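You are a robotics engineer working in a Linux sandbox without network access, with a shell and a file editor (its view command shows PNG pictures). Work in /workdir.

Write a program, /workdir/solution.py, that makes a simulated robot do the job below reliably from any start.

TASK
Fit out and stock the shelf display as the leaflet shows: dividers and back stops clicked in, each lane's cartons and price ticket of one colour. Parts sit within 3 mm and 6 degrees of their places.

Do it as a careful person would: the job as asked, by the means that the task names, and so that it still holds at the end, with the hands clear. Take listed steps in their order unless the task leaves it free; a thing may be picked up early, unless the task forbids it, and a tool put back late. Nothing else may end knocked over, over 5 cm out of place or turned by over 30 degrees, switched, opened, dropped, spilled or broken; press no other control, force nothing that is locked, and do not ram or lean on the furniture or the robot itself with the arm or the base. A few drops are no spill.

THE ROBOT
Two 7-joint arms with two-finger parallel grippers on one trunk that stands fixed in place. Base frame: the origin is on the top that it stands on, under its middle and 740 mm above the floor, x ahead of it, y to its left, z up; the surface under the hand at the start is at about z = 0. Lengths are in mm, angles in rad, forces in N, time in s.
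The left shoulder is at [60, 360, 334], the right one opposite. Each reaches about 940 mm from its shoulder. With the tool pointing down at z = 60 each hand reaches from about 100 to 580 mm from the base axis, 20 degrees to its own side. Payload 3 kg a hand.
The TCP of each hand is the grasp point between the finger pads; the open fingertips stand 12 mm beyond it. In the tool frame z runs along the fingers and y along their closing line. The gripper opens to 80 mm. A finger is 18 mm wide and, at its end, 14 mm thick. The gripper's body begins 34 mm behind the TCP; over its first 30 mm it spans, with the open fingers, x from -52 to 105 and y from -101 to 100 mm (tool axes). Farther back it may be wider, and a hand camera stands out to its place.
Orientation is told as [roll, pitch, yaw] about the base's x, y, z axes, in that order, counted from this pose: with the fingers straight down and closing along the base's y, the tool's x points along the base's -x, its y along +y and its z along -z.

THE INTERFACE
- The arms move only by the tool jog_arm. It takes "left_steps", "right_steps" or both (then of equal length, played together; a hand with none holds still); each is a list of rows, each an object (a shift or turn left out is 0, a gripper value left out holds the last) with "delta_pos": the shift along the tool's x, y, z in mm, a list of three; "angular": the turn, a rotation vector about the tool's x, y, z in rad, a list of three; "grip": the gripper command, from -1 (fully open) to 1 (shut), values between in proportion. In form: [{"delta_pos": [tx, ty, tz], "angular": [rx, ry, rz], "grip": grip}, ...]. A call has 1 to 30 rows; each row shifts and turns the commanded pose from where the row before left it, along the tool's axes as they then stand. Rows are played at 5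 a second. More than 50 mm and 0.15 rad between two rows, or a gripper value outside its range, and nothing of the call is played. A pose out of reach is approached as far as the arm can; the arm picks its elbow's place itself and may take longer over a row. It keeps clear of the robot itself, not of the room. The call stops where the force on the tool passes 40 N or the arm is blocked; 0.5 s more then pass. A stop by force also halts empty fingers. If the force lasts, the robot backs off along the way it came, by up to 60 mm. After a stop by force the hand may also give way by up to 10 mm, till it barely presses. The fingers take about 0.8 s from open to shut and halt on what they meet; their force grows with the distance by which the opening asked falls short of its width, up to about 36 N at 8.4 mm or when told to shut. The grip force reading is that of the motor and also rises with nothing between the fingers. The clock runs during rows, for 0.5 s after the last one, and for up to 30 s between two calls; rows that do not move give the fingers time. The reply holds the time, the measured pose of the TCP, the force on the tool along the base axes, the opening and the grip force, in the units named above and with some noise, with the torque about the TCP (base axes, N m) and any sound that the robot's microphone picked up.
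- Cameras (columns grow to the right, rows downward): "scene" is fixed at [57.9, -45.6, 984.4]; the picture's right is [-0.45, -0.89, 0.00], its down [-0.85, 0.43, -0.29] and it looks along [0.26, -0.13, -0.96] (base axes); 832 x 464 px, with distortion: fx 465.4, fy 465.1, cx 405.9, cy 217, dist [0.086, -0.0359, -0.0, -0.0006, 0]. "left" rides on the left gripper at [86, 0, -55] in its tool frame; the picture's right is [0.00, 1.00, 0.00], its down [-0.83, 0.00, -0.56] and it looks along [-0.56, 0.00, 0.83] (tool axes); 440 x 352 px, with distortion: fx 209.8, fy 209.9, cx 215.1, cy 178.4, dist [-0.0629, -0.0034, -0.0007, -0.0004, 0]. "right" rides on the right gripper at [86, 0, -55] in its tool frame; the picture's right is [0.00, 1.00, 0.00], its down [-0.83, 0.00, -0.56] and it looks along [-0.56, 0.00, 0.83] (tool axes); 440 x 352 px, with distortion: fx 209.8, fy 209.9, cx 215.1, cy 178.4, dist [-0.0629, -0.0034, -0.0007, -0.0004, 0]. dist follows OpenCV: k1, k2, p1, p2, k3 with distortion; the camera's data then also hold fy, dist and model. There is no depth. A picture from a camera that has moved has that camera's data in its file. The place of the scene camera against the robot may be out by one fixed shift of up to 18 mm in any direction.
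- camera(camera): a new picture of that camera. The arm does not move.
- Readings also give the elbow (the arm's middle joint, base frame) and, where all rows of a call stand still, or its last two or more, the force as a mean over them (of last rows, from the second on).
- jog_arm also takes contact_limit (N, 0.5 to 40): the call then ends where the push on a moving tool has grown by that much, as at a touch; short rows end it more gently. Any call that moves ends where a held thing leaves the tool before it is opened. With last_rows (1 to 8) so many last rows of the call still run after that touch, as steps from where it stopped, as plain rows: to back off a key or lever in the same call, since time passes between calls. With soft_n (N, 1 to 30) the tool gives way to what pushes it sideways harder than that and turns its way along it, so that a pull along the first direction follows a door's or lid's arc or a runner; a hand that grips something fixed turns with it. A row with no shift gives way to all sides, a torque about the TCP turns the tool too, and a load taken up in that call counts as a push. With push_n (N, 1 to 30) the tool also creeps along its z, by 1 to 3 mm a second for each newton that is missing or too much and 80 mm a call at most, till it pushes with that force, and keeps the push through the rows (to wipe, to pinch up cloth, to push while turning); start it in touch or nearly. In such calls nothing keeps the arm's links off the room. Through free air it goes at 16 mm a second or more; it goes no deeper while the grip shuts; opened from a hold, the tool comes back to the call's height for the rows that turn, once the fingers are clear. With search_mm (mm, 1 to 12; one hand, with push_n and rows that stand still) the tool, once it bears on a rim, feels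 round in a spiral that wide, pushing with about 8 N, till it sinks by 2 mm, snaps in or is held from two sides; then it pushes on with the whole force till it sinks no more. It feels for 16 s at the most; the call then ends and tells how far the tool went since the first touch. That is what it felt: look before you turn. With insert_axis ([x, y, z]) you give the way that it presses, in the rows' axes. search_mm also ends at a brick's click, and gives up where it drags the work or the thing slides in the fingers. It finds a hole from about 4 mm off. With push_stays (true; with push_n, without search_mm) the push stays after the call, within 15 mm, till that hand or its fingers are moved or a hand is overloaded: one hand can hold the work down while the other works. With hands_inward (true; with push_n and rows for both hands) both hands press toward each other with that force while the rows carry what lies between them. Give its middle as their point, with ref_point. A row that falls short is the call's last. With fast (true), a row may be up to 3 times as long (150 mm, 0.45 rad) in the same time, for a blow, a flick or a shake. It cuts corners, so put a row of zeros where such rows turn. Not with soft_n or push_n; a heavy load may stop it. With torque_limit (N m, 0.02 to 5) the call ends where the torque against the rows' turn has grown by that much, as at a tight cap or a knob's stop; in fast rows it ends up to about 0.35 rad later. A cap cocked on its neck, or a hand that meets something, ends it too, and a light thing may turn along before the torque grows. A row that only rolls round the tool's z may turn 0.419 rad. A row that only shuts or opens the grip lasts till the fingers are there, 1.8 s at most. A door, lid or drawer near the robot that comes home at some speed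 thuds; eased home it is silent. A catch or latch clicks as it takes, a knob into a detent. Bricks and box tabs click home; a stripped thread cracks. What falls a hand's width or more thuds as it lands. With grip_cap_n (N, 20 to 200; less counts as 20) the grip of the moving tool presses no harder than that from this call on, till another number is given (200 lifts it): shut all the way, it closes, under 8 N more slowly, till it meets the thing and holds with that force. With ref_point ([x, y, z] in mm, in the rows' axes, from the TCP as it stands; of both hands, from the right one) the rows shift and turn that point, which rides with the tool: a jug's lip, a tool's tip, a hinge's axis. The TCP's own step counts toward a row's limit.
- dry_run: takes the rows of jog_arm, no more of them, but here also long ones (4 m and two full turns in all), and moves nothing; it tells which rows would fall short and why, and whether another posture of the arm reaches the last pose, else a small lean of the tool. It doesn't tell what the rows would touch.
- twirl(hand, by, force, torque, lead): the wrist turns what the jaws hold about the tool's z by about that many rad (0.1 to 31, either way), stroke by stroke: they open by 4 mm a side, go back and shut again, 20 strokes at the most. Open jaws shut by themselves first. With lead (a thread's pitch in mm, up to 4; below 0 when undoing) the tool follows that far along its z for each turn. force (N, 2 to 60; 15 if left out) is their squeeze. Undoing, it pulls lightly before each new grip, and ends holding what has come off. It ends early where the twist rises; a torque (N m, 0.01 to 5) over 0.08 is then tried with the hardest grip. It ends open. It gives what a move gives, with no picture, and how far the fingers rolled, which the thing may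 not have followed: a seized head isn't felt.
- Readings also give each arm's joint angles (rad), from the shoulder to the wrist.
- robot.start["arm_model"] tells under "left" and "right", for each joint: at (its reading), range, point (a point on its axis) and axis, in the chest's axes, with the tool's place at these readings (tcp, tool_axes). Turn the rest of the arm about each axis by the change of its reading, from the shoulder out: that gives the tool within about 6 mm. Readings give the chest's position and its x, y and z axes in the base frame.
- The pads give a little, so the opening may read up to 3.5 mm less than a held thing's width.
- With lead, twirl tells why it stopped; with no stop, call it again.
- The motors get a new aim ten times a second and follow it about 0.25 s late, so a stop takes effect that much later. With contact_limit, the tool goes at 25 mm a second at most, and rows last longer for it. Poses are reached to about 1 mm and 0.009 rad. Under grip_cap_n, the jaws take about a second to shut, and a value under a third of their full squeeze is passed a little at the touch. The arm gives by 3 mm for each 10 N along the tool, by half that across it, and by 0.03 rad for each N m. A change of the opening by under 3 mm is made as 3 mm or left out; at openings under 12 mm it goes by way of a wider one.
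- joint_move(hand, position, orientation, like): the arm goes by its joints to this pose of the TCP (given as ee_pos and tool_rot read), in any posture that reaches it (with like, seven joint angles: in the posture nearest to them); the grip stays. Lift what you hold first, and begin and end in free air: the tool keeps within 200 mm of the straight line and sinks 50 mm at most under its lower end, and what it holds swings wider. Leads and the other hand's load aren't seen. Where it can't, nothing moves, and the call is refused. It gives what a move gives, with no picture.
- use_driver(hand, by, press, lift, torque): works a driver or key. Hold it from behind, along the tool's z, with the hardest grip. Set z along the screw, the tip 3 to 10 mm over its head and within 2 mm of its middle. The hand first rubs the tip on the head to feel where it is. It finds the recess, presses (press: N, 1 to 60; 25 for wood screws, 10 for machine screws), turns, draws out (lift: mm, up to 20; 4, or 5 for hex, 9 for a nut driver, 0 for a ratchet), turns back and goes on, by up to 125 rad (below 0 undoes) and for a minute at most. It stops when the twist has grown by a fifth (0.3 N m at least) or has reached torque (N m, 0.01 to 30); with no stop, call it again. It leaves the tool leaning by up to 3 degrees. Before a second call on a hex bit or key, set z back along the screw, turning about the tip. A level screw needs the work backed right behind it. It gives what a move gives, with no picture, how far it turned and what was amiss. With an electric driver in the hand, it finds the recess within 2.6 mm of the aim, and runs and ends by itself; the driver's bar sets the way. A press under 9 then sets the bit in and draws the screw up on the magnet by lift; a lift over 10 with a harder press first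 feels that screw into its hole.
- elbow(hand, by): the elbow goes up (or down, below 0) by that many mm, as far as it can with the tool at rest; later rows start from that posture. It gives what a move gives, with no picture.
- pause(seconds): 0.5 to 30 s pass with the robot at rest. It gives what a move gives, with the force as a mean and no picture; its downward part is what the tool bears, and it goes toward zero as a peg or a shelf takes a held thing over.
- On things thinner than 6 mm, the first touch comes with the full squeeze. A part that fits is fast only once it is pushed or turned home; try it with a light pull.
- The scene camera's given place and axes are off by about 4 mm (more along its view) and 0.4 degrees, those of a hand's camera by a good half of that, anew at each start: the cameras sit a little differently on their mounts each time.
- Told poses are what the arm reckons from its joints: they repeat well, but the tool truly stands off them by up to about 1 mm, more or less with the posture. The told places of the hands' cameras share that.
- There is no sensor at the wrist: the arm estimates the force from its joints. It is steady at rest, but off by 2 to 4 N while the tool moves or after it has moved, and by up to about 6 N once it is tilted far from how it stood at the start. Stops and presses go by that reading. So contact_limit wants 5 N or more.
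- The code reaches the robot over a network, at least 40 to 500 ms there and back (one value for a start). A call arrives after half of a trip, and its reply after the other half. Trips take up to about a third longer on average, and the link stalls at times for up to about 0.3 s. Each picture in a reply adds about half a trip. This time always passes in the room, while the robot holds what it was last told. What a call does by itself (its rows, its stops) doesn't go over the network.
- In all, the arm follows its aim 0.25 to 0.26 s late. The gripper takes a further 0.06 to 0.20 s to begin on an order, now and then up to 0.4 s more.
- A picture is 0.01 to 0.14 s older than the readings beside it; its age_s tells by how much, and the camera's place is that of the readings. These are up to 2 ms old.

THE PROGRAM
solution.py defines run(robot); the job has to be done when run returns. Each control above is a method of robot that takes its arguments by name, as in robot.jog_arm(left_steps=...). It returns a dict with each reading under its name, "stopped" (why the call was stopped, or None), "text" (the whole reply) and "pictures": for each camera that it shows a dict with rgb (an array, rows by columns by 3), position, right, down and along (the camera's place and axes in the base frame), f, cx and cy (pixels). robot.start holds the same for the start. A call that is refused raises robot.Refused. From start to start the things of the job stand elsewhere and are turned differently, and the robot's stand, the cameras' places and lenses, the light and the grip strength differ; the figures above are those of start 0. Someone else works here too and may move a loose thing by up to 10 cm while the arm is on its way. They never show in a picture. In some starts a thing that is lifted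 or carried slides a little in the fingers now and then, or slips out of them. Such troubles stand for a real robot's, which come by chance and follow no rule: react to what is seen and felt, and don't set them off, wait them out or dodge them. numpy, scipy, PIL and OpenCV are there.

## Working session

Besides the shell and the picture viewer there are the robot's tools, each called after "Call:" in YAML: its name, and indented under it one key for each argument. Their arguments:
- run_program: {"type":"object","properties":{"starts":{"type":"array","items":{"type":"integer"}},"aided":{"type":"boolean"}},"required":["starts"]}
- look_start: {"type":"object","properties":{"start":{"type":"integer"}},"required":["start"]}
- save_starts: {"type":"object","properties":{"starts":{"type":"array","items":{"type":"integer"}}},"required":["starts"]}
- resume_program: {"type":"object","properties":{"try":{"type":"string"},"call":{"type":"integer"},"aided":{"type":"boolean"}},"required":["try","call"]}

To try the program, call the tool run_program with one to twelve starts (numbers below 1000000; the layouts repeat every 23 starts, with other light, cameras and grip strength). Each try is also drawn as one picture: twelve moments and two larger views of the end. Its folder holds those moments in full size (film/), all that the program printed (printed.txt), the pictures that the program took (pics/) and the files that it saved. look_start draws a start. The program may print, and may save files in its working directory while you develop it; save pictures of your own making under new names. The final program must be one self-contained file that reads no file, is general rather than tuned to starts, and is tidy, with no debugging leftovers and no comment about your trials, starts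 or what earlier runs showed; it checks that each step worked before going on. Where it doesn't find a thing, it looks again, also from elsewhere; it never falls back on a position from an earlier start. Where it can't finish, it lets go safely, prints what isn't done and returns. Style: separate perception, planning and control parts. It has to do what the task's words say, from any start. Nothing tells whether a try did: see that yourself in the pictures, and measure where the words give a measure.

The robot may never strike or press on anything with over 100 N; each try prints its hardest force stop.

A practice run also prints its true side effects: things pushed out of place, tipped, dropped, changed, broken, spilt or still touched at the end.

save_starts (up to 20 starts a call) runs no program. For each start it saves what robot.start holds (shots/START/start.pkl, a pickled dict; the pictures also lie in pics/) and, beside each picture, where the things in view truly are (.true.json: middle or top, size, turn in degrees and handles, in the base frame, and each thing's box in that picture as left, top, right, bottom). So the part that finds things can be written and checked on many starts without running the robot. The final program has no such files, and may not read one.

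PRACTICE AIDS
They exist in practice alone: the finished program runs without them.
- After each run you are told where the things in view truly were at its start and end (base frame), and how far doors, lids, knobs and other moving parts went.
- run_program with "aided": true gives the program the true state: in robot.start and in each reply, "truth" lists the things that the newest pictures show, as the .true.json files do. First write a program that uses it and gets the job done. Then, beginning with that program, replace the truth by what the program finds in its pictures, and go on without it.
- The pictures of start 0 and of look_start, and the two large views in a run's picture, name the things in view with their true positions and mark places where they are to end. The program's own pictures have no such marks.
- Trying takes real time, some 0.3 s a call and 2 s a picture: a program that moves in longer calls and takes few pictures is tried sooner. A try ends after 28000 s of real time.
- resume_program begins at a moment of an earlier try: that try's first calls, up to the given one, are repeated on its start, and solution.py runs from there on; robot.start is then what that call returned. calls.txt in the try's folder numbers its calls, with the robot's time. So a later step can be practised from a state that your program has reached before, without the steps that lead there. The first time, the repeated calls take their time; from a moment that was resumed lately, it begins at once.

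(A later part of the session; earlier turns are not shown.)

```bash
cd /workdir; cat src/h_rig.py | sed -n 8,101p
```

```text
    """A step did not work out; the job goes on from what it knows, after a new look at `point` if that is given."""

    def __init__(self, what, point=None):
        super().__init__(what)
        self.point = point


class Rig:
    """The robot's controls in terms of poses, with its latest readings."""

    def __init__(self, robot):
        self.robot, self.reply = robot, robot.start
        self.aim = {hand: self.tool(hand) for hand in HANDS}
        self.told_mount = {hand: inverse(self.tool(hand)) @ View(robot.start["pictures"][hand]).camera
                           for hand in HANDS}
        self.mount = dict(self.told_mount)
        self.snaps = 0

    def _call(self, control, **arguments):
        reply = getattr(self.robot, control)(**arguments)
        self.snaps += sum(line.startswith("heard") and "snap" in line for line in reply.get("text", "").splitlines())
        return reply

    def joints(self, hand):
        return np.array(self.reply[hand + "_joint angles"], float)

    def tool(self, hand):
        turn = Rotation.from_euler("xyz", self.reply[hand + "_tool_rot"]).as_matrix() @ TOOL_DOWN
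        return pose(self.reply[hand + "_ee_pos"], turn)

    def opening(self, hand):
        return float(self.reply[hand + "_finger_gap"])

    def force(self, hand):
        return np.array(self.reply[hand + "_force"], float)

    def view(self, hand, picture):
        view = View(picture, hand, self.opening(hand), {side: self.joints(side) for side in HANDS})
        view.tool = view.camera @ inverse(self.told_mount[hand])
        view.mount_at(self.mount[hand])
        return view

    def look(self, hand):
        return self.view(hand, self._call("camera", camera=hand)["pictures"][hand])

    def hop(self, hand, joints):
        """A short move by the joints; tells whether the robot took it on."""
        tool = tool_pose(hand, joints)
        angles = Rotation.from_matrix(tool[:3, :3] @ TOOL_DOWN).as_euler("xyz")
        try:
            self.reply = self._call("joint_move", hand=hand, position=tool[:3, 3].tolist(),
                                    orientation=angles.tolist(), like=joints.tolist())
        except self.robot.Refused:
            return False
        self.aim[hand] = self.tool(hand) if self.reply["stopped"] else tool
        if self.reply["stopped"]:
            raise Setback(f"the {hand} arm was {self.reply['stopped']}", self.aim[hand][:3, 3])
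        return True

    def jog(self, hand, *tools, step=10.0, rest=0, **limits):
        """Moves the tool along straight lines by `step` mm a row, and tells whether it got there."""
        chain = spaced([self.aim[hand], *tools], step)
        chain += chain[-1:] * rest
        for first in range(0, len(chain) - 1, 30):
            some = chain[first:first + 31]
            self.reply = self._call("jog_arm", **{hand + "_steps": rows_along(some)}, **limits)
            self.aim[hand] = some[-1]
            if self.reply["stopped"] or "push_n" in limits:
                here = self.tool(hand)
                on_line = "row's line" in (self.reply["stopped"] or "")
                self.aim[hand] = min(spaced(some, 0.2), key=lambda tool: apart(tool, here)[0]) if on_line else here
            if self.reply["stopped"]:
                return False
        return True

    def press(self, hand, force, search):
        """Pushes straight down, feeling round for a hole if asked to; tells whether one was found."""
        feeling = {"search_mm": 3} if search else {}
        self.jog(hand, rest=10, push_n=force, insert_axis=(-self.aim[hand][2, :3]).tolist(), **feeling)
        return "held from two sides" in (self.reply["stopped"] or "")

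    def corrected(self, hand, tool):
        """What to aim at to reach a tool pose, given by how much the arm now lags behind its aim."""
        aim, here = self.aim[hand], self.tool(hand)
        return pose(tool[:3, 3] + aim[:3, 3] - here[:3, 3], aim[:3, :3] @ here[:3, :3].T @ tool[:3, :3])

    def set_fingers(self, hand, opening, **limits):
        command = float(np.clip(1 - 2 * opening / FULL_OPENING, -1, 1))
        self.reply = self._call("jog_arm", **{hand + "_steps": [{"grip": command}]}, **limits)


def rows_along(tools):
    changes = [inverse(a) @ b for a, b in zip(tools, tools[1:])]
    return [{"delta_pos": change[:3, 3].tolist(), "angular": rotvec_of(change[:3, :3]).tolist()} for change in changes]
```

```bash
cd /workdir; sed -n 8,142p src/b_robot.py; sed -n 6,153p src/f_motion.py
```

```text
SHOULDER = {"left": np.array([60.0, 360.0, 334.0]), "right": np.array([60.0, -360.0, 334.0])}
JOINT_SIGN = {"left": np.array([-1.0, 1, -1, 1, -1, 1, -1]), "right": np.ones(7)}
MIRROR = {"left": np.array([1.0, -1, 1]), "right": np.ones(3)}
JOINT_LOW = np.array([-2.862, -1.728, -2.862, 0.105, -2.862, -0.576, -3.648])
JOINT_HIGH = np.array([2.862, 1.728, 2.862, 3.037, 2.862, 2.7, 2.077])
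UPPER_ARM = np.array([82.5, 0.0, 316.0])
FOREARM = np.array([-82.5, 0.0, 384.0])
WRIST_TO_TCP = np.array([-88.0, 0.0, 207.0])
FULL_OPENING = 80.0
FINGER_REACH = 12.0

# Spheres (x, y, z, radius) that wrap the right arm's links, in the frames of link_frames().
LINK_SPHERES = [
    [(0, 0, -300, 76), (0, 0, -240, 66), (-70, 30, -290, 72), (-70, -30, -290, 72)],
    [(0, -74, 0, 58), (0, -30, -10, 60), (0, -30, -65, 58), (0, -8, -120, 58), (0, 0, -170, 58)],
    [(0, 74, 0, 58), (0, 30, 10, 60), (0, 30, 65, 58), (0, 8, 120, 58), (0, 0, 170, 58)],
    [(0, 0, 216, 58), (20, 10, 260, 58), (82, 60, 316, 54), (70, 20, 305, 56)],
    [(0, -20, 0, 56), (0, -60, 0, 54), (-45, -25, 35, 58), (-82, 0, 75, 58), (-82, 0, 120, 58)],
    [(0, 0, -220, 58), (0, 45, -180, 52), (0, 78, -135, 42), (0, 88, -95, 42), (0, 85, -50, 45), (0, 78, 0, 54)],
    [(0, 0, 0, 56), (-45, 0, 0, 54), (-88, 0, -42, 52), (-88, 0, 0, 50), (-88, 0, 40, 50)],
    [(0, 0, -130, 50), (0, 68, -125, 36), (0, -68, -125, 36)]
    + [(0, y, z, 38) for y in (-72, -24, 24, 72) for z in (-90, -60)]
    + [(55, 0, -95, 25), (86, 0, -62, 26), (0, 40, -12, 26), (0, -40, -12, 26)],
]
SPHERE_LINK = np.concatenate([[link] * len(spheres) for link, spheres in enumerate(LINK_SPHERES)])
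SPHERES = np.concatenate(LINK_SPHERES).astype(float)
HAND_LINK = 7
TRUNK = (Boxes.spanning((-70, 80, -45, 45, 0, 110))
         + Boxes.spanning((-30, 30, -25, 25, 0, 1200)).at(pose((0, 0, 100), rot_y(-0.22))))

# The robot keeps its hands out of a drum round each arm's foot.
FOOT_ROOM = Boxes.joined(Boxes.spanning((-103, 103, -20, 20, 0, 150)).at(flat_pose(*SHOULDER[hand][:2], k * np.pi / 8))
                         for hand in HANDS for k in range(8))

PALM = Boxes.spanning((-23, 23, -103, 103, -50, -34), (-31, 31, -103, 103, -112, -50), (-53, -30, -19, 19, -81, -43),
                      (74, 108, -14, 14, -81, -48), (28, 80, -8, 8, -100, -68), (-48, 48, -92, 92, -160, -112))


# A finger's lengths from its tip on: half its width, its near and far side from the pad's face, and its span along z.
FINGER = ((9, 0, 14.5, (9, 12)), (9, 0, 15.8, (4.5, 9)), (9, 0, 17.5, (-3, 4.5)), (9.5, 6, 19.3, (-9, -3)),
          (10, 10, 24, (-16, -9)), (11, 4, 28, (-34, -16)))


def finger_boxes(opening):
    inner = opening / 2
    return Boxes.spanning(*[(-half, half, side * (inner + near), side * (inner + far), *span) for side in (-1, 1)
                            for half, near, far, span in FINGER])


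def hand_boxes(opening):
    return PALM + finger_boxes(opening)


def link_frames(hand, joints):
    """(origin, axes) of the foot and the seven links, for one posture or an array of them."""
    q = np.asarray(joints, float) * JOINT_SIGN[hand]
    shoulder = np.broadcast_to(SHOULDER[hand], q.shape[:-1] + (3,))
    r1 = rot_z(q[..., 0])
    r2 = r1 @ rot_y(q[..., 1])
    r3 = r2 @ rot_z(q[..., 2])
    r4 = r3 @ rot_y(q[..., 3])
    r5 = r4 @ rot_z(q[..., 4])
    r6 = r5 @ rot_y(q[..., 5])
    elbow = shoulder + r3 @ UPPER_ARM
    wrist = elbow + r4 @ FOREARM
    return [(shoulder, rot_z(0 * q[..., 0])), (shoulder, r1), (shoulder, r2), (shoulder, r3), (elbow, r4),
            (wrist, r5), (wrist, r6), (wrist + r6 @ WRIST_TO_TCP, r6 @ rot_z(q[..., 6]))]


def tool_pose(hand, joints):
    return pose(*link_frames(hand, joints)[HAND_LINK])


def sphere_places(hand, joints, load=None):
    """Middles of the arm's spheres, followed by those of the load (given in the tool's frame)."""
    frames = link_frames(hand, joints)
    local = [SPHERES[SPHERE_LINK == link, :3] * MIRROR[hand] for link in range(len(frames))]
    if load is not None:
        local[HAND_LINK] = np.vstack([local[HAND_LINK], load[:, :3]])
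    return np.concatenate([origin[..., None, :] + points @ np.swapaxes(axes, -1, -2)
                           for (origin, axes), points in zip(frames, local)], -2)


def postures(hand, tool, count=72, margin=0.06):
    """All postures that reach the tool pose, sampled along the last joint."""
    sign = JOINT_SIGN[hand]
    q7 = np.linspace(JOINT_LOW[6] + margin + 1e-6, JOINT_HIGH[6] - margin - 1e-6, count) * sign[6]
    r6 = tool[:3, :3] @ rot_z(-q7)
    wrist = tool[:3, 3] - SHOULDER[hand] - r6 @ WRIST_TO_TCP
    upper, fore = np.linalg.norm(UPPER_ARM), np.linalg.norm(FOREARM)
    cosine = ((wrist ** 2).sum(1) - upper ** 2 - fore ** 2) / (2 * upper * fore)
    q4 = np.arccos(np.clip(cosine, -1, 1)) + np.arcsin(UPPER_ARM[0] / upper) - np.arcsin(FOREARM[0] / fore)
    from_forearm = -(FOREARM + rot_y(-q4) @ UPPER_ARM)
    from_wrist = -np.einsum("nji,nj->ni", r6, wrist)
    ratio = from_forearm[:, 2] / np.hypot(from_wrist[:, 0], from_wrist[:, 2])
    possible = (cosine < 0.985) & (np.abs(ratio) < 1)
    found = []
    for wrist_side in (1, -1):
        q6 = wrap(wrist_side * np.arccos(np.clip(ratio, -1, 1)) - np.arctan2(from_wrist[:, 0], from_wrist[:, 2]))
        turned = np.einsum("nij,nj->ni", rot_y(q6), from_wrist)
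        q5 = wrap(np.arctan2(from_forearm[:, 1], from_forearm[:, 0]) - np.arctan2(turned[:, 1], turned[:, 0]))
        r3 = r6 @ rot_y(-q6) @ rot_z(-q5) @ rot_y(-q4)
        for side in (1, -1):
            q1 = np.arctan2(side * r3[:, 1, 2], side * r3[:, 0, 2])
            q2 = side * np.arccos(np.clip(r3[:, 2, 2], -1, 1))
            q3 = np.arctan2(side * r3[:, 2, 1], -side * r3[:, 2, 0])
            q = np.stack([q1, q2, q3, q4, q5, q6, q7], 1) * sign
            found.append(q[possible & (limit_margin(q) >= margin)])
    return np.vstack(found)


def limit_margin(joints):
    return np.minimum(joints - JOINT_LOW, JOINT_HIGH - joints).min(-1)


def jacobian(hand, frames):
    """Tool shift (in units of 300 mm) and turn for each joint's turn: shape (..., 6, 7)."""
    levers = np.stack([frames[HAND_LINK][0] - origin for origin, _ in frames[1:]], -1) / 300.0
    axes = np.stack([axes[..., :, 1 if k % 2 else 2] for k, (_, axes) in enumerate(frames[1:])], -1) * JOINT_SIGN[hand]
    return np.concatenate([np.cross(axes, levers, axis=-2), axes], -2)


def follow(hand, joints, tool, rounds=6):
    """The postures that reach a nearby tool pose with the least change, and whether they do."""
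    joints = np.array(joints, float)
    for _ in range(rounds + 1):
        frames = link_frames(hand, joints)
        place, axes = frames[HAND_LINK]
        error = np.concatenate([(tool[:3, 3] - place) / 300.0, axial(tool[:3, :3] @ np.swapaxes(axes, -1, -2))], -1)
        if np.abs(error).max() < 1e-3:
            break
        jac = jacobian(hand, frames)
        square = jac @ np.swapaxes(jac, -1, -2) + 1e-4 * np.eye(6)
        joints += np.clip((np.swapaxes(jac, -1, -2) @ np.linalg.solve(square, error[..., None]))[..., 0], -0.4, 0.4)
    return joints, np.abs(error).max(-1) < 3e-3

PARKED = np.array([0.0, -0.9, 0.0, 2.0, 0.0, 1.2, 0.0])
JOINT_SWEEP = np.array([800.0, 800, 550, 600, 280, 280, 130])
WALL_PLAY = np.array([0, 0, 40, 40, 40, 12, 12, 0])  # for each link; the robot may put its elbow elsewhere than asked
SELF_PAIRS = ((0, 5), (0, 6), (0, 7), (1, 5), (1, 6), (1, 7), (2, 6), (2, 7), (3, 7))


class Space:
    """The room as one arm meets it, with the other arm at rest and, maybe, a load in the hand."""

    def __init__(self, hand, obstacles, other_joints, load=None):
        self.hand, self.load = hand, load
        self.obstacles = obstacles + TRUNK
        self.radius, self.link = SPHERES[:, 3], SPHERE_LINK
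        if load is not None:
            self.radius = np.concatenate([self.radius, load[:, 3]])
            self.link = np.concatenate([self.link, [HAND_LINK] * len(load)])
        is_wall = np.append(obstacles.half[:, 2] > TALLEST, np.zeros(len(TRUNK)))
        self.keep_off = (self.radius[:, None] + np.outer(WALL_PLAY[self.link], is_wall)).astype(np.float32)
        self.other = sphere_places(other_hand(hand), other_joints)
        self.pairs = np.nonzero(sum(np.outer(self.link == a, self.link == b) for a, b in SELF_PAIRS))

    def clearance(self, joints, near_work=False):
        """Least distance for each posture. Near the work, the room of the hand itself is judged elsewhere."""
        places = sphere_places(self.hand, np.atleast_2d(joints), self.load)
        spared = (self.link == HAND_LINK) & near_work
        outer = (self.link >= 2) & ~spared
        room = (self.obstacles.distance(places[:, outer]) - self.keep_off[outer]).min((1, 2))
        i, j = self.pairs
        own = np.linalg.norm(places[:, i] - places[:, j], axis=-1) - self.radius[i] - self.radius[j]
        own[:, (self.link[i] == 0) & spared[j]] = np.inf
        square = (places ** 2).sum(-1)[..., None] - 2 * places @ self.other.T + (self.other ** 2).sum(-1)
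        other = np.sqrt(np.maximum(square, 0)) - self.radius[:, None] - SPHERES[:, 3]
        other[:, np.outer(spared, np.isin(SPHERE_LINK, (0, HAND_LINK)))] = np.inf
        return np.minimum(room, np.minimum(own.min(-1), other.min((1, 2)) - 12.0))

    def line_is_free(self, a, b, margins):
        """Whether the straight way between two postures keeps the wanted room; less is asked near its ends."""
        length = np.linalg.norm((b - a) * JOINT_SWEEP)
        share = np.linspace(0, 1, int(length / 22) + 2)
        wanted = np.minimum(margins[1], np.minimum(margins[0] + 0.1 * share * length,
                                                   margins[2] + 0.1 * (1 - share) * length))
        for some in (slice(None, None, 6), slice(None)):
            if (self.clearance(a + share[some, None] * (b - a)) < wanted[some] - 0.5).any():
                return False
        return True

    def way(self, start, goal, rng, margin=25.0):
        """Postures that lead from start to goal by free straight lines, or None."""
        ends = np.minimum(self.clearance([start, goal]) - 2.0, margin)

        def free(a, b):
            at = [ends[0] if q is start else ends[1] if q is goal else margin for q in (a, b)]
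            return self.line_is_free(a, b, (at[0], margin, at[1]))

        if free(start, goal):
            return [goal]
        for rise in (60, 130, 220):
            raised = [follow(self.hand, q, shifted(tool_pose(self.hand, q), rise * Z))[0] for q in (start, goal)]
            chain = [start] + raised + [goal]
            if limit_margin(np.array(raised)).min() > 0.03 and all(map(free, chain, chain[1:])):
                return self._shortened(chain, free)[1:]
        chain = self._grow_trees(start, goal, free, rng)
        return chain and self._shortened(chain, free)[1:]

    @staticmethod
    def _shortened(chain, free):
        short, at = [chain[0]], 0
        while at < len(chain) - 1:
            at = next(k for k in range(len(chain) - 1, at, -1) if k == at + 1 or free(chain[at], chain[k]))
            short.append(chain[at])
        return short

    @staticmethod
    def _grow_trees(start, goal, free, rng):
        """Grows a random tree from either end till the two meet."""
        trees = [[(start, None)], [(goal, None)]]

        def nearest(tree, q):
            return int(np.argmin([np.linalg.norm((node - q) * JOINT_SWEEP) for node, _ in tree]))

        def trail(tree, k):
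            return [] if k is None else trail(tree, tree[k][1]) + [tree[k][0]]

        for turn in range(500):
            mine, theirs = trees[turn % 2], trees[1 - turn % 2]
            aim = start + rng.random() * (goal - start) + rng.normal(size=7) * (0.35 + turn / 400)
            aim = np.clip(aim, JOINT_LOW + 0.08, JOINT_HIGH - 0.08)
            k = nearest(mine, aim)
            step = aim - mine[k][0]
            node = mine[k][0] + step * min(1.0, 450 / np.linalg.norm(step * JOINT_SWEEP))
            if not free(mine[k][0], node):
                continue
            mine.append((node, k))
            k = nearest(theirs, node)
            if free(node, theirs[k][0]):
                chain = trail(mine, len(mine) - 1) + trail(theirs, k)[::-1]
                return chain[::-1] if turn % 2 else chain
        return None

    def rated_postures(self, tools, near_work=False, margin=8.0, start=None):
        """Postures at the last tool pose, and their costs, in which the arm has followed all the poses; best first."""
        joints = postures(self.hand, tools[0]) if start is None else start
        joints = joints[np.abs(joints[:, 2]) < 1.6]
        cost = np.zeros(len(joints))
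        for k, tool in enumerate(tools):
            if k and len(joints):
                joints, reached = follow(self.hand, joints, tool)
                keep = reached & (limit_margin(joints) > 0.04) & (np.abs(joints[:, 2]) < 1.7)
                joints, cost = joints[keep], cost[keep]
            if not len(joints):
                break
            room = self.clearance(joints, near_work)
            cost = np.maximum(cost, posture_cost(self.hand, joints) + 3 * np.exp(-np.maximum(room, 0) / 20))
            joints, cost = joints[room > margin], cost[room > margin]
        order = np.argsort(cost)
        return joints[order], cost[order]


def spheres_round(boxes):
    """Small spheres (x, y, z, radius) spread over the boxes."""
    points = [middle + grid_of(*[np.linspace(-h, h, int(h / 22) + 2) if h > 5 else [0.0] for h in half]) @ axes.T
              for middle, half, axes in zip(boxes.middle, boxes.half, boxes.axes)]
    return np.pad(np.vstack(points), ((0, 0), (0, 1)), constant_values=9.0)


def other_hand(hand):
    return HANDS[1 - HANDS.index(hand)]


def posture_cost(hand, joints):
    """Low for an upright elbow, far from joint limits and from stretched or singular postures."""
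    agility = np.linalg.svd(jacobian(hand, link_frames(hand, joints)), compute_uv=False)[:, -1]
    return (0.25 * joints[:, 2] ** 2 + 0.12 * joints[:, 4] ** 2 + 0.1 * joints[:, 0] ** 2
            + 3 * np.exp(-limit_margin(joints) / 0.12) + 4 * np.exp(-agility / 0.07))


def camera_pose(eye, heading, tilt):
    """A camera that looks down, tilted toward a heading, with the fingers on that side."""
    return pose(eye, rot_z(heading) @ rot_y(-tilt) @ np.array([[0.0, 1, 0], [1, 0, 0], [0, 0, -1]]))


def cameras_round(point, distance, heading):
    """Camera poses that show a point clear of the fingers, those nearest to the heading first."""
    for turn in (0, 0.35, -0.35, 0.7, -0.7):
        for tilt in (0.55, 0.35, 0.8):
            back = rot_z(heading + turn) @ rot_y(-tilt + 0.1) @ Z
            yield camera_pose(point + distance * back, heading + turn, tilt)
```

```bash
cd /workdir; grep -h "blocked\|fell short\|out of reach" runs/02[25]_start*/trace.txt | sed 's/.*row [0-9]* //' | cut -c1-100 | sort | uniq -c; grep -c "blocked" runs/025_start*/trace.txt
```

```text
      1  183  328.5 SETBACK the right arm was stopped (right hand): the arm was blocked (forearm on somethin
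     27 (right hand): the arm was blocked (arm near the robot's body); the commanded pose is now the measure
runs/025_start11/trace.txt:8
runs/025_start12/trace.txt:0
runs/025_start15/trace.txt:0
runs/025_start17/trace.txt:0
runs/025_start18/trace.txt:0
runs/025_start19/trace.txt:8
runs/025_start20/trace.txt:0
runs/025_start22/trace.txt:0
runs/025_start6/trace.txt:5
runs/025_start7/trace.txt:2
runs/025_start8/trace.txt:0
runs/025_start9/trace.txt:0
```

```bash
cd /workdir; cat > /tmp/a.py <<'E'
exec(open('/workdir/dev/load.py').read())
import os
rows=[];ok=[]
for d in sorted(glob.glob('/workdir/runs/02[125]_start*')):
    if not os.path.exists(d+'/log.pkl'): continue
    L=pickle.load(open(d+'/log.pkl','rb'))
    for n,k,a,r in L:
        h=a.get('hand') or ('left' if 'left_steps' in a else 'right')
        q=np.array(r[h+'_joint angles']); T=toolof(r,h)
        if "robot's body" in (r['stopped'] or ''): rows.append((d[-13:],n,h,q,T))
        else: ok.append((h,q,T))
pickle.dump((rows,ok),open('/tmp/blk.pkl','wb'))
def feat(h,q,T):
    pl=sphere_places(h,q); d=TRUNK.distance(pl)-SPHERES[:,3:4]; i,j=np.unravel_index(d.argmin(),d.shape)
    o=np.linalg.norm(pl[:,None]-pl[None],axis=-1)-SPHERES[:,3]-SPHERES[:,3:4]
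    own={f'{a}{b}':round(o[np.ix_(SPHERE_LINK==a,SPHERE_LINK==b)].min()) for a,b in ((0,5),(0,6),(0,7),(1,6),(2,6))}
    return f"trunk {d.min():.0f} L{SPHERE_LINK[i]}{pl[i].round()} b{j} palm {PALM.at(T).gap(TRUNK):.0f} {own}"
last=None
for d,n,h,q,T in rows:
    if last is None or np.abs(q-last).max()>0.03: print(d,n,h,q.round(1),T[:3,3].round(),feat(h,q,T))
    last=q
E
OMP_NUM_THREADS=1 python3 /tmp/a.py
```

```text
ns/022_start8 703 right [-0.3 -0.9  1.2  2.9 -1.9 -0.2 -0.2] [ 308. -140.  184.] trunk 71 L4[ -41. -150.  554.] b1 palm 124 {'05': 224, '06': 212, '07': 178, '16': 149, '26': 46}
ns/022_start8 774 right [-0.3 -0.9  1.2  2.9 -1.9 -0.2 -0.2] [ 308. -139.  185.] trunk 73 L4[ -39. -153.  557.] b1 palm 124 {'05': 225, '06': 213, '07': 179, '16': 149, '26': 47}
s/025_start11 724 right [ 0.6 -0.1  0.8  2.9 -1.4  0.8 -0.6] [ 231. -102.  120.] trunk 18 L6[ 37. -80. 273.] b1 palm 30 {'05': 139, '06': 188, '07': 135, '16': 150, '26': 88}
s/025_start11 733 right [ 0.6 -0.1  0.8  2.9 -1.4  0.8 -0.6] [233. -99. 122.] trunk 16 L6[ 38. -75. 276.] b1 palm 30 {'05': 142, '06': 193, '07': 140, '16': 153, '26': 90}
s/025_start11 744 right [ 0.7 -0.   0.7  3.  -1.5  0.9 -0.4] [ 224. -112.  106.] trunk 25 L6[ 23. -98. 251.] b1 palm 24 {'05': 125, '06': 165, '07': 113, '16': 141, '26': 88}
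s/025_start11 757 right [ 0.9 -0.1  0.5  3.  -1.6  0.9 -0.2] [ 210. -130.   98.] trunk 32 L7[137. -58. 149.] b0 palm 16 {'05': 108, '06': 136, '07': 82, '16': 117, '26': 81}
s/025_start19 919 right [ 0.6 -0.1  0.7  2.9 -1.4  0.8 -0.6] [ 229. -105.  117.] trunk 19 L6[ 34. -84. 270.] b1 palm 30 {'05': 136, '06': 183, '07': 130, '16': 147, '26': 89}
s/025_start19 948 right [ 0.6 -0.1  0.8  2.9 -1.4  0.8 -0.6] [ 232. -101.  121.] trunk 17 L6[ 40. -75. 277.] b1 palm 30 {'05': 142, '06': 193, '07': 139, '16': 152, '26': 91}
ns/025_start6 697 right [ 0.5 -0.1  0.8  2.9 -1.3  0.8 -0.7] [235. -96. 127.] trunk 12 L6[ 41. -66. 281.] b1 palm 30 {'05': 148, '06': 202, '07': 149, '16': 158, '26': 92}
ns/025_start6 707 right [ 0.6 -0.1  0.8  2.9 -1.4  0.9 -0.6] [ 232. -102.  120.] trunk 16 L6[ 35. -79. 271.] b1 palm 30 {'05': 139, '06': 188, '07': 135, '16': 151, '26': 89}
ns/025_start6 719 right [ 0.9 -0.1  0.5  3.  -1.5  0.8 -0.4] [ 217. -122.  112.] trunk 38 L6[  21. -111.  264.] b1 palm 30 {'05': 121, '06': 158, '07': 102, '16': 122, '26': 85}
```

```bash
cd /workdir; cat > /tmp/a.py <<'E'
exec(open('/workdir/dev/load.py').read())
rows,ok=pickle.load(open('/tmp/blk.pkl','rb'))
def pts(h,q):
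    F=link_frames(h,q); m=np.array([1,-1,1]) if h=='left' else 1
    return F[4][0]*m,F[5][0]*m,(F[6][0]+F[6][1]@np.array([-88,0,0]))*m,F[7][0]*m
last=None
for d,n,h,q,T in rows:
    if last is None or np.abs(q-last).max()>0.03:
        e,w,f,t=pts(h,q); print(d[-7:],n,'elbow',e.round(),'wrist',w.round(),'j7',f.round(),'r',np.hypot(*e[:2]).round(),np.hypot(*w[:2]).round(),np.hypot(*f[:2]).round())
    last=q
A=np.array([pts(h,q) for h,q,T in ok]); H=[h for h,_,_ in ok]
for k,name in enumerate(('elbow','wrist','j7')):
    r=np.hypot(A[:,k,0],A[:,k,1]); o=np.argsort(r); seen=[]
    for i in o:
        if all(np.linalg.norm(A[i,k]-s)>25 for s in seen): seen.append(A[i,k])
        if len(seen)>7: break
    print(name,[(s.round().tolist(),round(np.hypot(*s[:2]))) for s in seen])
E
OMP_NUM_THREADS=1 python3 /tmp/a.py
```

```text
_start8 703 elbow [-130. -216.  557.] wrist [ 222. -162.  391.] j7 [ 161. -143.  330.] r 252.0 274.0 215.0
_start8 774 elbow [-129. -219.  560.] wrist [ 222. -161.  392.] j7 [ 161. -142.  331.] r 254.0 274.0 215.0
start11 724 elbow [  47. -300.  655.] wrist [ 116. -122.  311.] j7 [ 70. -84. 247.] r 303.0 168.0 109.0
start11 733 elbow [  45. -301.  655.] wrist [ 116. -120.  314.] j7 [ 71. -80. 250.] r 304.0 167.0 107.0
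start11 744 elbow [  65. -287.  652.] wrist [ 105. -127.  296.] j7 [  57. -100.  227.] r 294.0 165.0 115.0
start11 757 elbow [  62. -292.  653.] wrist [  94. -149.  289.] j7 [  43. -130.  220.] r 298.0 176.0 137.0
start19 919 elbow [  51. -299.  655.] wrist [ 114. -124.  309.] j7 [ 67. -87. 244.] r 303.0 169.0 110.0
start19 948 elbow [  46. -302.  655.] wrist [ 118. -120.  314.] j7 [ 72. -79. 251.] r 305.0 169.0 108.0
_start6 697 elbow [  41. -302.  655.] wrist [ 117. -115.  318.] j7 [ 74. -71. 255.] r 304.0 164.0 103.0
_start6 707 elbow [  49. -298.  655.] wrist [ 114. -120.  310.] j7 [ 68. -83. 245.] r 302.0 166.0 107.0
_start6 719 elbow [  50. -309.  656.] wrist [ 104. -143.  304.] j7 [  54. -113.  238.] r 313.0 177.0 125.0
elbow [([32.0, -72.0, 485.0], 78), ([79.0, -36.0, 373.0], 87), ([73.0, -51.0, 439.0], 89), ([53.0, -77.0, 497.0], 94), ([0.0, -98.0, 520.0], 98), ([39.0, -92.0, 519.0], 99), ([72.0, -70.0, 483.0], 100), ([90.0, -62.0, 463.0], 109)]
wrist [([79.0, -28.0, 436.0], 84), ([98.0, -15.0, 540.0], 100), ([101.0, 30.0, 438.0], 105), ([106.0, -1.0, 427.0], 106), ([111.0, 2.0, 675.0], 111), ([111.0, 11.0, 489.0], 111), ([116.0, -2.0, 452.0], 116), ([106.0, -61.0, 438.0], 122)]
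j7 [([56.0, 15.0, 547.0], 58), ([37.0, 49.0, 438.0], 62), ([67.0, -15.0, 580.0], 69), ([63.0, -33.0, 443.0], 71), ([62.0, -62.0, 592.0], 88), ([89.0, -18.0, 772.0], 91), ([92.0, -7.0, 425.0], 93), ([55.0, -82.0, 569.0], 98)]
```

```bash
cd /workdir; cat > /tmp/a.py <<'E'
exec(open('/workdir/dev/load.py').read())
rows,ok=pickle.load(open('/tmp/blk.pkl','rb'))
prs=((1,5),(2,5),(3,5),(2,6),(3,6))
def feat(h,q):
    pl=sphere_places(h,q); o=np.linalg.norm(pl[:,None]-pl[None],axis=-1)-SPHERES[:,3]-SPHERES[:,3:4]
    return [o[np.ix_(SPHERE_LINK==a,SPHERE_LINK==b)].min() for a,b in prs]
last=None
for d,n,h,q,T in rows:
    if last is None or np.abs(q-last).max()>0.03: print(d[-7:],n,q[3:6].round(2),np.round(feat(h,q)))
    last=q
K=[(h,q) for h,q,T in ok if q[3]>2.75]; F=np.array([feat(h,q) for h,q in K]); print(len(K))
for k,p in enumerate(prs): print(p,np.sort(F[:,k])[[0,2,5,10,20,40,80]].round())
seen=[]
for i in np.argsort(F[:,1])[:150]:
    q=K[i][1]
    if all(np.abs(q[3:5]-s).max()>.08 for s in seen): seen.append(q[3:5]); print(K[i][0],q.round(2),F[i].round())
E
OMP_NUM_THREADS=1 python3 /tmp/a.py
```

```text
_start8 703 [ 2.88 -1.94 -0.23] [ 92.  13.  71.  46. 193.]
_start8 774 [ 2.88 -1.94 -0.22] [ 92.  14.  71.  47. 194.]
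start11 724 [ 2.94 -1.42  0.83] [ 66.  -0.  71.  88. 240.]
start11 733 [ 2.93 -1.4   0.83] [ 69.   1.  71.  90. 241.]
start11 744 [ 2.95 -1.52  0.91] [ 57.   4.  70.  88. 238.]
start11 757 [ 3.02 -1.59  0.9 ] [ 34.   2.  65.  81. 230.]
start19 919 [ 2.94 -1.43  0.84] [ 63.   1.  70.  89. 239.]
start19 948 [ 2.93 -1.39  0.82] [ 68.   2.  71.  91. 241.]
_start6 697 [ 2.92 -1.35  0.83] [ 75.   1.  71.  92. 243.]
_start6 707 [ 2.93 -1.42  0.85] [ 67.   1.  71.  89. 241.]
_start6 719 [ 3.   -1.49  0.84] [ 40.   4.  67.  85. 232.]
5344
(1, 5) [19. 21. 23. 25. 28. 40. 52.]
(2, 5) [ 0.  1.  2.  2.  3.  7. 11.]
(3, 5) [65. 68. 69. 69. 69. 69. 70.]
(2, 6) [ 6.  7.  7.  7.  8.  9. 23.]
(3, 6) [147. 151. 155. 156. 157. 159. 163.]
right [ 0.58 -0.12  0.77  2.93 -1.41  0.83 -0.61] [ 67.   0.  71.  89. 241.]
right [ 0.54 -0.15  0.81  2.92 -1.33  0.82 -0.71] [ 75.   1.  71.  91. 243.]
right [ 0.65 -0.26  0.66  2.95 -1.22  0.72 -0.88] [ 70.   2.  70.  92. 239.]
right [ 0.89 -0.11  0.49  3.01 -1.54  0.84 -0.37] [ 36.   2.  65.  84. 230.]
left [-1.29  0.3   1.98  3.03 -0.88  0.36 -1.52] [ 66.   6.  69.  39. 228.]
right [-1.01  0.96  1.52  2.81 -1.39  0.97  0.18] [108.   8.  73.  99. 257.]
right [-2.02  0.45  1.81  3.   -0.78  0.69 -2.54] [ 85.   9.  69.  42. 232.]
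right [-1.23  0.92  2.06  3.01 -0.96  1.24  0.13] [ 69.   9.  69.  49. 231.]
right [-1.89  0.3   1.72  3.01 -0.67  0.54 -2.62] [ 92.  11.  69.  38. 231.]
right [-1.2   0.8   1.53  2.81 -1.31  0.85 -3.24] [111.  12.  73. 100. 257.]
right [-0.77  0.08  1.43  2.99 -0.53  0.17  1.19] [101.  13.  70.  43. 233.]
```

```bash
cd /workdir; cat > /tmp/a.py <<'E'
exec(open('/workdir/dev/load.py').read())
import os
ok=[];bad=[]
for d in sorted(glob.glob('/workdir/runs/02[125]_start*')):
    if not os.path.exists(d+'/log.pkl'): continue
    L=pickle.load(open(d+'/log.pkl','rb')); anyb=[n for n,k,a,r in L if "robot's body" in (r['stopped'] or '')]
    for n,k,a,r in L:
        if k!='jog_arm': continue
        h='left' if 'left_steps' in a else 'right'
        if 'delta_pos' not in a[h+'_steps'][0]: continue
        q=np.array(r[h+'_joint angles'])
        if n in anyb: bad.append((h,q))
        elif all(abs(n-b)>12 for b in anyb): ok.append((h,q))
pickle.dump((bad,ok),open('/tmp/blk2.pkl','wb'))
def seg(a,b,c,d):
    t=np.linspace(0,1,25)[:,None]; return np.linalg.norm((a+t*(b-a))[:,None]-(c+t*(d-c))[None],axis=-1).min()
def feat(h,q):
    pl=sphere_places(h,q); o=np.linalg.norm(pl[:,None]-pl[None],axis=-1)-SPHERES[:,3]-SPHERES[:,3:4]
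    F=link_frames(h,q); e,w,s=F[4][0],F[5][0],F[1][0]; t=TRUNK.distance(pl).min(1)-SPHERES[:,3]
    return [o[np.ix_(SPHERE_LINK==2,SPHERE_LINK==5)].min(),o[np.ix_(SPHERE_LINK==1,SPHERE_LINK==5)].min(),t[SPHERE_LINK==4].min(),t[SPHERE_LINK==5].min(),t[SPHERE_LINK==6].min(),seg(e,w,np.array([0,0,0]),np.array([0,0,600]))]
print('25 15 t4 t5 t6 axis')
for h,q in bad[::2]: print(q[3:5].round(2),np.round(feat(h,q)))
F=np.array([feat(h,q) for h,q in ok if q[3]>2.5]); Q=np.array([q for h,q in ok if q[3]>2.5]); print(len(F))
for k in range(6): print(k,np.sort(F[:,k])[[0,2,5,10,20,40,80]].round())
for i in np.argsort(F[:,0])[:40:4]: print(Q[i].round(2),F[i].round())
E
OMP_NUM_THREADS=1 python3 /tmp/a.py
```

```text
25 15 t4 t5 t6 axis
[ 2.88 -1.94] [ 13.  92.  71. 100. 143. 193.]
[ 2.88 -1.96] [ 14.  93.  70.  98. 140. 193.]
[ 2.94 -1.42] [ -0.  66. 165. 140.  18. 169.]
[ 2.93 -1.4 ] [  1.  69. 164. 137.  16. 167.]
[ 2.95 -1.52] [  4.  57. 163. 146.  25. 165.]
[ 3.02 -1.59] [  2.  34. 164. 154.  53. 176.]
[ 2.94 -1.43] [  1.  63. 166. 142.  19. 169.]
[ 2.94 -1.44] [  3.  63. 166. 140.  18. 167.]
[ 2.95 -1.44] [  1.  62. 166. 143.  20. 169.]
[ 2.93 -1.39] [  2.  68. 166. 138.  17. 169.]
[ 2.92 -1.35] [  1.  75. 162. 130.  12. 164.]
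[ 2.93 -1.42] [  1.  67. 164. 138.  16. 166.]
[ 3.   -1.49] [  4.  40. 172. 159.  38. 177.]
[ 3.01 -1.52] [  4.  38. 173. 161.  41. 179.]
5458
0 [ 6.  7.  7.  9. 10. 11. 13.]
1 [19. 23. 25. 36. 41. 54. 64.]
2 [ 33.  38.  42.  44.  53.  82. 104.]
3 [ 8. 12. 16. 20. 31. 38. 47.]
4 [12. 14. 16. 16. 30. 54. 78.]
5 [113. 114. 116. 120. 124. 134. 155.]
[-1.29  0.3   1.98  3.03 -0.88  0.36 -1.52] [  6.  66. 340. 187. 173. 305.]
[-1.22  0.22  1.93  3.03 -0.83  0.28 -1.54] [  7.  70. 321. 182. 166. 303.]
[-1.01  0.96  1.52  2.81 -1.39  0.97  0.18] [  8. 108. 483. 244. 221. 360.]
[-1.04  0.97  1.58  2.81 -1.35  1.    0.17] [  9. 108. 484. 244. 228. 358.]
[-1.89  0.3   1.94  3.   -0.88  0.39 -0.66] [ 10.  77. 422. 290. 324. 436.]
[-2.32  0.58  1.88  2.98 -0.87  0.86 -2.7 ] [ 10.  83. 466. 376. 424. 505.]
[-1.72  0.18  1.8   3.   -0.77  0.26 -0.73] [ 10.  86. 404. 276. 319. 424.]
[-2.12  0.67  1.9   3.   -0.85  0.91 -2.48] [ 10.  82. 486. 346. 380. 484.]
[-2.06  0.34  1.84  3.01 -0.77  0.65  0.32] [ 11.  84. 441. 326. 373. 471.]
[-2.34  0.82  1.9   2.96 -0.93  1.11 -2.63] [ 11.  85. 501. 389. 435. 519.]
```

```bash
cd /workdir; cat dev/tx.sh; dev/tx.sh 25 9 726 775 | cut -c1-170
```

```text
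#!/bin/bash
# tx.sh RUN START FROM TO [grep -v pattern]
awk -v a=$3 -v b=$4 '{ if ($1+0>0) n=$1+0; if (n>=a && n<=b) print }' /workdir/runs/$(printf %03d $1)_start$2*/trace.txt | grep -v "${5:-zzzz}" | sed -E 's/ +/ /g; s/\[ /[/g; s/ \]/]/g; s/\. / /g; s/array//g' | cut -c1-${W:-170}
 730 1489.5 locate5 orange ticket [144.1 -687.4] [-0.9 0.4 0 0 0 0.1] m0.57 n72 t0.2 v1 | true [-0.3 -0.5 0.] dyaw -0 tilt 0/0
 730 1489.5 locate5 orange ticket [144.1 -687.4] [-0.9 0.4 0 0 0 0.1] m0.57 n72 t0.2 v1 | true [-0.3 -0.5 0.] dyaw -0 tilt 0/0
 732 1496.7 locate3 orange ticket [144.3 -686.5] [0.2 0.8 0 0 0 4.2] m0.49 n72 t0.9 v1 | true [-1.1 -0.5 0.] dyaw -5 tilt 0/0
 732 1496.7 locate3 orange ticket [144.3 -686.5] [0.5 -0.2 0 0 0 0.5] m0.57 n144 t0.9 v2 | true [-0.2 0 0.] dyaw -1 tilt 0/0
 736 1503.0 shut 47.6 17.8 [0.7 -0.1 0.] 
 743 1517.2 held [0.1 0.2 0.1 -0 0 0.] [0.72, 0.71, 0.52, 0.17] | true [0.1 -0.1 0.5] dyaw -1 tilt 20/20
 743 1517.2 base [-0.1 -0 -0.7 0 0 0.] m0.63 n1554
 745 1522.7 held [-0.1 0 0.1 -0 -0.3 0.] [0.76, 0.81, 0.74, 0.44] | true [0.4 0.1 0.2] dyaw -0 tilt 9/8
 745 1522.7 base [-0 0.2 -0.6 0 0 -0.1] m0.61 n958
 756 1544.4 SETBACK the orange ticket did not go home
 758 1552.2 RELEAVE [274.6 -312.7 7 -85.7 0.] right c7.1 w48 o50.4 tip[-0 0 16.] lean8 n3 h140 q[0.4 -0.5 0 2.9 2.6 -0.2 0.9]
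 760 1553.8 held [0.1 -0 0 -0 0.2 0.1] [0.73, 0.73, 0.5, 0.17] | true [0.7 0.5 0.1] dyaw 0 tilt 20/20
 760 1553.8 base [-0.2 -0.2 -0.7 0 0 0.1] m0.62 n1552
 762 1559.3 held [-0.1 0.1 0 0 -0.3 -0.] [0.76, 0.8, 0.74, 0.46] | true [0.4 -0 0.2] dyaw -1 tilt 9/8
 762 1559.3 base [0 0.4 -0.6 0 0 -0.] m0.62 n955
 773 1580.8 SETBACK the orange ticket did not go home
 775 1586.8 RELEAVE [274.7 -312.5 7 -85.6 0.] right c7.1 w48 o50.4 tip[-0 0 16.] lean9 n3 h140 q[0.4 -0.5 0.1 2.9 2.6 -0.2 0.9]
```

```bash
cd /workdir; cat > dev/calls.py <<'E'
# calls.py RUN START FROM TO : what each call did
exec(open('/workdir/dev/load.py').read())
r,s,a,b=map(int,sys.argv[1:5])
for n,k,arg,rep in log((r,s)):
    if a<=n<=b:
        h=arg.get('hand') or ('left' if 'left_steps' in arg else 'right')
        st=(rep['stopped'] or '').replace('the force on the tool changed by as much as was asked; the commanded pose now lies on the row\'s line, as far along as the tool got','touch')
        print(n,k[:3],h[0],np.round(rep[h+'_ee_pos'],1),np.round(rep[h+'_force'],0),rep[h+'_finger_gap'],{x[:5]:y for x,y in arg.items() if x in('push_n','search_mm','soft_n')} or '',st[-110:],np.round(rep[h+'_joint angles'],1) if len(sys.argv)>5 else '')
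E
python3 dev/calls.py 25 9 744 757 q;  dev/tx.sh 25 15 790 824 "locate" | cut -c1-200; python3 dev/calls.py 25 15 816 823
```

```text
744 jog r [ 297.3 -307.5  123.5] [0. 0. 1.] 47.6   [ 0.4 -0.2  0.1  2.9  2.6 -0.1  0.9]
746 jog r [ 297.5 -307.5  123.7] [-1.  0.  1.] 47.6   [ 0.4 -0.2  0.1  2.9  2.6 -0.2  0.9]
747 jog r [ 292.1 -307.8  111.6] [-0.  1.  1.] 47.6   [ 0.2 -0.1  0.3  2.9  2.6 -0.1  0.9]
748 jog r [ 287.9 -309.5  102.7] [0. 0. 1.] 47.6   [ 0.2 -0.1  0.2  2.9  2.6 -0.1  0.9]
749 jog r [ 282.1 -309.9   91.6] [0. 1. 1.] 47.6   [-0.2 -0.   0.7  2.9  2.5 -0.1  1. ]
750 jog r [ 279.2 -311.3   80.1] [0. 1. 0.] 47.6   [-0.9 -0.1  1.5  3.   2.2 -0.   1.5]
751 jog r [ 275.7 -312.2   74.2] [ 0.  0. -0.] 47.6   [-0.9 -0.2  1.6  3.   2.1  0.1  1.7]
752 jog r [ 275.7 -312.1   74.2] [ 0.  0. -0.] 47.6   [-0.9 -0.2  1.6  3.   2.1  0.1  1.7]
753 jog r [ 275.7 -312.1   74.2] [-0.  0. -0.] 47.6   [-0.9 -0.2  1.6  3.   2.1  0.1  1.7]
754 jog r [ 275.7 -312.1   74.2] [ 0.  0. -0.] 47.6   [-0.9 -0.2  1.6  3.   2.1  0.1  1.7]
755 jog r [ 275.7 -312.1   74.2] [-0.  0. -0.] 47.6   [-0.9 -0.2  1.6  3.   2.1  0.1  1.7]
756 jog r [ 275.7 -312.1   74.2] [-0.  0. -0.] 47.6   [-0.9 -0.2  1.6  3.   2.1  0.1  1.7]
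757 jog r [ 273.9 -312.1   89.5] [ 0. -1. -2.] 47.6   [-0.8 -0.   1.1  2.9  2.9 -0.1  0.6]
 801 1507.8 shut 47.6 18.5 [0.5 -1.9 -1.1] 
 806 1519.1 PRINT refused 806 joint_move it found no way there; nothing moved [0.3 -0.5 0 2.9 2.7 -0.2 0.7]
 809 1522.0 held [-0.1 0.2 -0.3 0 0 -0.] [0.63, 0.52, 0.46, 0.15] | true [0.6 0.8 -0.1] dyaw -0 tilt 20/20
 809 1522.0 base [0.1 -0.3 -0.5 0 0 0.1] m0.61 n1556
 811 1527.1 held [-0.1 0.1 0 -0 -0.1 -0.] [0.73, 0.75, 0.45, 0.48] | true [0.5 0.6 0.3] dyaw 0 tilt 8/8
 811 1527.1 base [0.2 0.3 -0.4 0 0 -0.1] m0.60 n805
 822 1545.7 SETBACK the orange ticket did not go home
 824 1551.1 RELEAVE [272.5 -341.2 7 90.6 0.] right c7.2 w48 o50.4 tip[0 0 15.] lean8 n3 h140 q[-0.2 -0.5 0 2.9 -2.6 -0.2 -0.6]
816 jog r [ 275.7 -340.7   81.9] [-1. -2. -1.] 47.6   
817 jog r [ 274.7 -341.1   79.9] [ 0. -1. -1.] 47.6   
818 jog r [ 274.6 -341.2   79.9] [ 0. -1. -1.] 47.6   
819 jog r [ 274.6 -341.1   79.9] [ 0. -1. -1.] 47.6   
820 jog r [ 274.6 -341.1   79.9] [ 0. -1. -1.] 47.6   
821 jog r [ 274.7 -341.1   79.9] [ 0. -1. -1.] 47.6   
822 jog r [ 274.7 -341.1   79.9] [ 0. -1. -1.] 47.6   
823 jog r [ 271.4 -341.   104.2] [-1. -0. -3.] 47.6   
```

```bash
cd /workdir; for s in 9 15 20 17 8; do grep -n -A12 -E "CARRY (header's|stop's|front slots|tray's)" runs/025_start$s/trace.txt | grep -E "CARRY (header's|stop's|front slots|tray's)|shut|base|jog" | head -7| sed -E 's/ +/ /g' | cut -c1-150; done;  for s in 7 11 22 18; do grep -n -A10 -E "CARRY tray's" runs/025_start$s/trace.txt | grep -E "CARRY tray's|shut|tray|jog|take" | head -7| sed -E 's/ +/ /g' | cut -c1-150; done
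```

```text
2: 28 44.8 CARRY stop's seat [ 331.1 -339.9 7. 0.1 0. ] -> [ 396.9 -301.9 7. 4.6 0. ] rest cost 1.8
5- 36 91.3 base [-0. 1.1 -0.3 0. 0. -0.1] m0.77 n988
6- 39 101.0 base [-0.3 0.1 -0.1 0. 0. -0. ] m0.68 n502
7- 43 107.0 shut 42.8 31.3 [-0.3 0.3 0.5] 
8- 49 122.5 base [-0.7 -1.4 -0.3 0. 0. -0.2] m0.78 n921
16: 54 115.1 CARRY stop's seat [ 331.5 -340.2 7. -0. 0. ] -> [ 400.5 -340.2 7. -0. 0. ] rest cost 2.2
19- 62 128.4 base [-0.4 1.1 -0.7 0. 0. 0. ] m0.73 n986
20- 65 137.1 base [-0.8 0. -0.3 0. 0. -0. ] m0.64 n468
21- 69 141.6 shut 42.7 23.1 [1.9 0.2 2.1] 
22- 75 155.3 base [-2. -3. -0.2 0. 0. 0.2] m0.67 n975
16: 65 134.2 CARRY front slots [ 219.4 -328.2 7. 179.3 0. ] -> [ 279.2 -362.7 7. 172.1 0. ] rest cost 6.1
19- 73 149.8 base [0.2 0.1 0.1 0. 0. 0. ] m0.68 n1075
20- 76 159.2 base [ 0.4 0.3 -0.1 0. 0. -0.1] m0.59 n509
21- 80 163.8 shut 33.6 24.3 [ 1.4 1.6 -0.3] 
22- 86 178.1 base [ 6.9 0.3 -0.4 0. 0. -0.2] m0.65 n865
2: 26 35.7 CARRY stop's seat [ 365.8 -309.2 7. 78.5 0. ] -> [ 425.5 -274.7 7. 83.5 0. ] rest cost 3.1
5- 34 79.7 base [-0.2 -1.1 -0.6 0. 0. -0. ] m0.78 n982
6- 37 87.5 base [-0.1 0. 0.1 0. 0. -0. ] m0.69 n481
7- 41 92.0 shut 42.6 27.0 [1.2 1.3 1.3] 
8- 47 106.4 base [-1.5 -6. -0.6 0. 0. 0. ] m0.79 n900
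2: 23 31.8 CARRY stop's seat [ 333.1 -239.8 7. -0. 0. ] -> [ 386.8 -208.8 7. 3.8 0. ] rest cost 1.6
5- 30 74.1 base [-0.4 -0.1 0.1 0. 0. 0.2] m0.76 n984
6- 32 81.2 base [-0.2 0.2 0.5 0. 0. -0. ] m0.63 n527
7- 36 86.3 shut 42.5 36.9 [-0.8 -2.7 2.5] 
8- 42 100.1 base [-1.6 -3.1 0.2 0. 0. 0.3] m0.74 n990
218: 430 770.6 CARRY tray's clip [ 217.3 -513.4 8. -85.8 0. ] -> [ 252.8 -533.9 8. -84.2 0. ] rest cost 9.7
223- 444 794.1 shut 10.0 37.1 [ 0.2 -0.3 1.8] 
234: 440 821.8 CARRY tray's clip [ 249.4 -331.1 8. -88.5 0. ] -> [ 291. -355.1 8. -99.5 0. ] rest cost 5.2
235- take left c2.9 w26 o31.0 tip[0. 0. 2.] lean0 n3 h140 q[ 0.8 0.9 0.6 1.4 -0.9 0.4 -1.3]
238- 449 838.7 tray [ 0.2 0.8 -0.3 0. 0. -0.1] m0.68 n385
239- 452 849.0 tray [ 0.1 -0.4 -0.2 0. 0. 0. ] m0.64 n194
240- 456 853.8 shut 23.8 26.7 [-0.2 1.8 0. ] 
241- 462 865.6 tray [ 0.2 0.9 -0.3 0. 0. -0.4] m0.69 n383
243- take left c1.4 w3 o17.0 tip[ 0. 0. 27.] lean15 n2 h140 q[ 0.8 1.1 0.9 1. -0.8 1.1 -0.2]
146: 266 502.0 CARRY tray's clip [ 277.2 -321.9 8. -91. 0. ] -> [ 282.4 -341.3 8. -91.8 0. ] rest cost 3.7
147- take left c1.5 w10 o15.0 tip[0. 0. 2.] lean0 n2 h140 q[ 0.7 0.8 0.8 1.4 -0.6 1.1 -0. ]
149- 275 520.4 tray [-0.1 -0. 0.2 0. 0. -0. ] m0.78 n363
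150- 277 527.0 tray [0.4 0.1 0.4 0. 0. 0. ] m0.85 n225
151- 283 534.5 shut 9.9 42.1 [-4.5 -1.3 -0.8] 
152- 289 545.0 tray [ 0.3 -0.2 0.2 0. 0. -0.2] m0.79 n362
154- take left c1.4 w4 o18.0 tip[ 0. -15. 46.] lean30 n2 h140 q[ 0.9 1. 0.5 1.1 -0.2 0.7 -0.5]
234: 417 785.8 CARRY tray's clip [ 216.9 -286. 8. -90.4 0. ] -> [ 257.9 -286. 8. -90.5 0. ] rest cost 4.2
235- take left c1.9 w26 o31.0 tip[0. 0. 2.] lean0 n2 h140 q[ 0.4 1. 1.2 1.7 -1. 1.2 -1.3]
238- 427 801.6 tray [ 0.4 0.1 0.2 0. 0. -0.3] m0.75 n216
239- 429 809.4 tray [ 0.4 -0.5 0.2 0. 0. 0.2] m0.63 n123
240- 433 813.7 shut 23.8 44.7 [-0.6 -1.6 1.1] 
241- 439 826.2 tray [ 0.8 0.8 -0.1 0. 0. -0.2] m0.72 n216
243- take left c1.0 w44 o58.0 tip[ 0. 0. 30.] lean15 n2 h140 q[ 0.8 -0.3 0.3 2.7 0.4 0.9 -2.4]
299: 630 1116.4 CARRY tray's clip [ 253.8 -244.3 8. -94.6 0. ] -> [ 236.5 -234.3 8. -90.1 0. ] rest cost 3.8
300- take left c1.4 w10 o15.0 tip[0. 0. 2.] lean0 n2 h140 q[ 0.5 0.6 0.9 1.8 -0.6 1. -3.2]
303- 638 1135.2 tray [ 0. -0.2 -0. 0. 0. 0.1] m0.69 n72
304- 640 1142.0 tray [-0.3 0.2 0. 0. 0. 0.1] m0.63 n64
305- 644 1146.5 shut 10.0 24.7 [ 2.3 -1.3 0.2] 
306- 650 1157.0 tray [ 0.5 -0.4 -0.1 0. 0. -0. ] m0.76 n71
308- take left c2.7 w48 o55.0 tip[ 0. 4. 22.] lean4 n2 h90 q[ 0.7 0.5 0.7 2. -0.3 0.8 1.5]
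```

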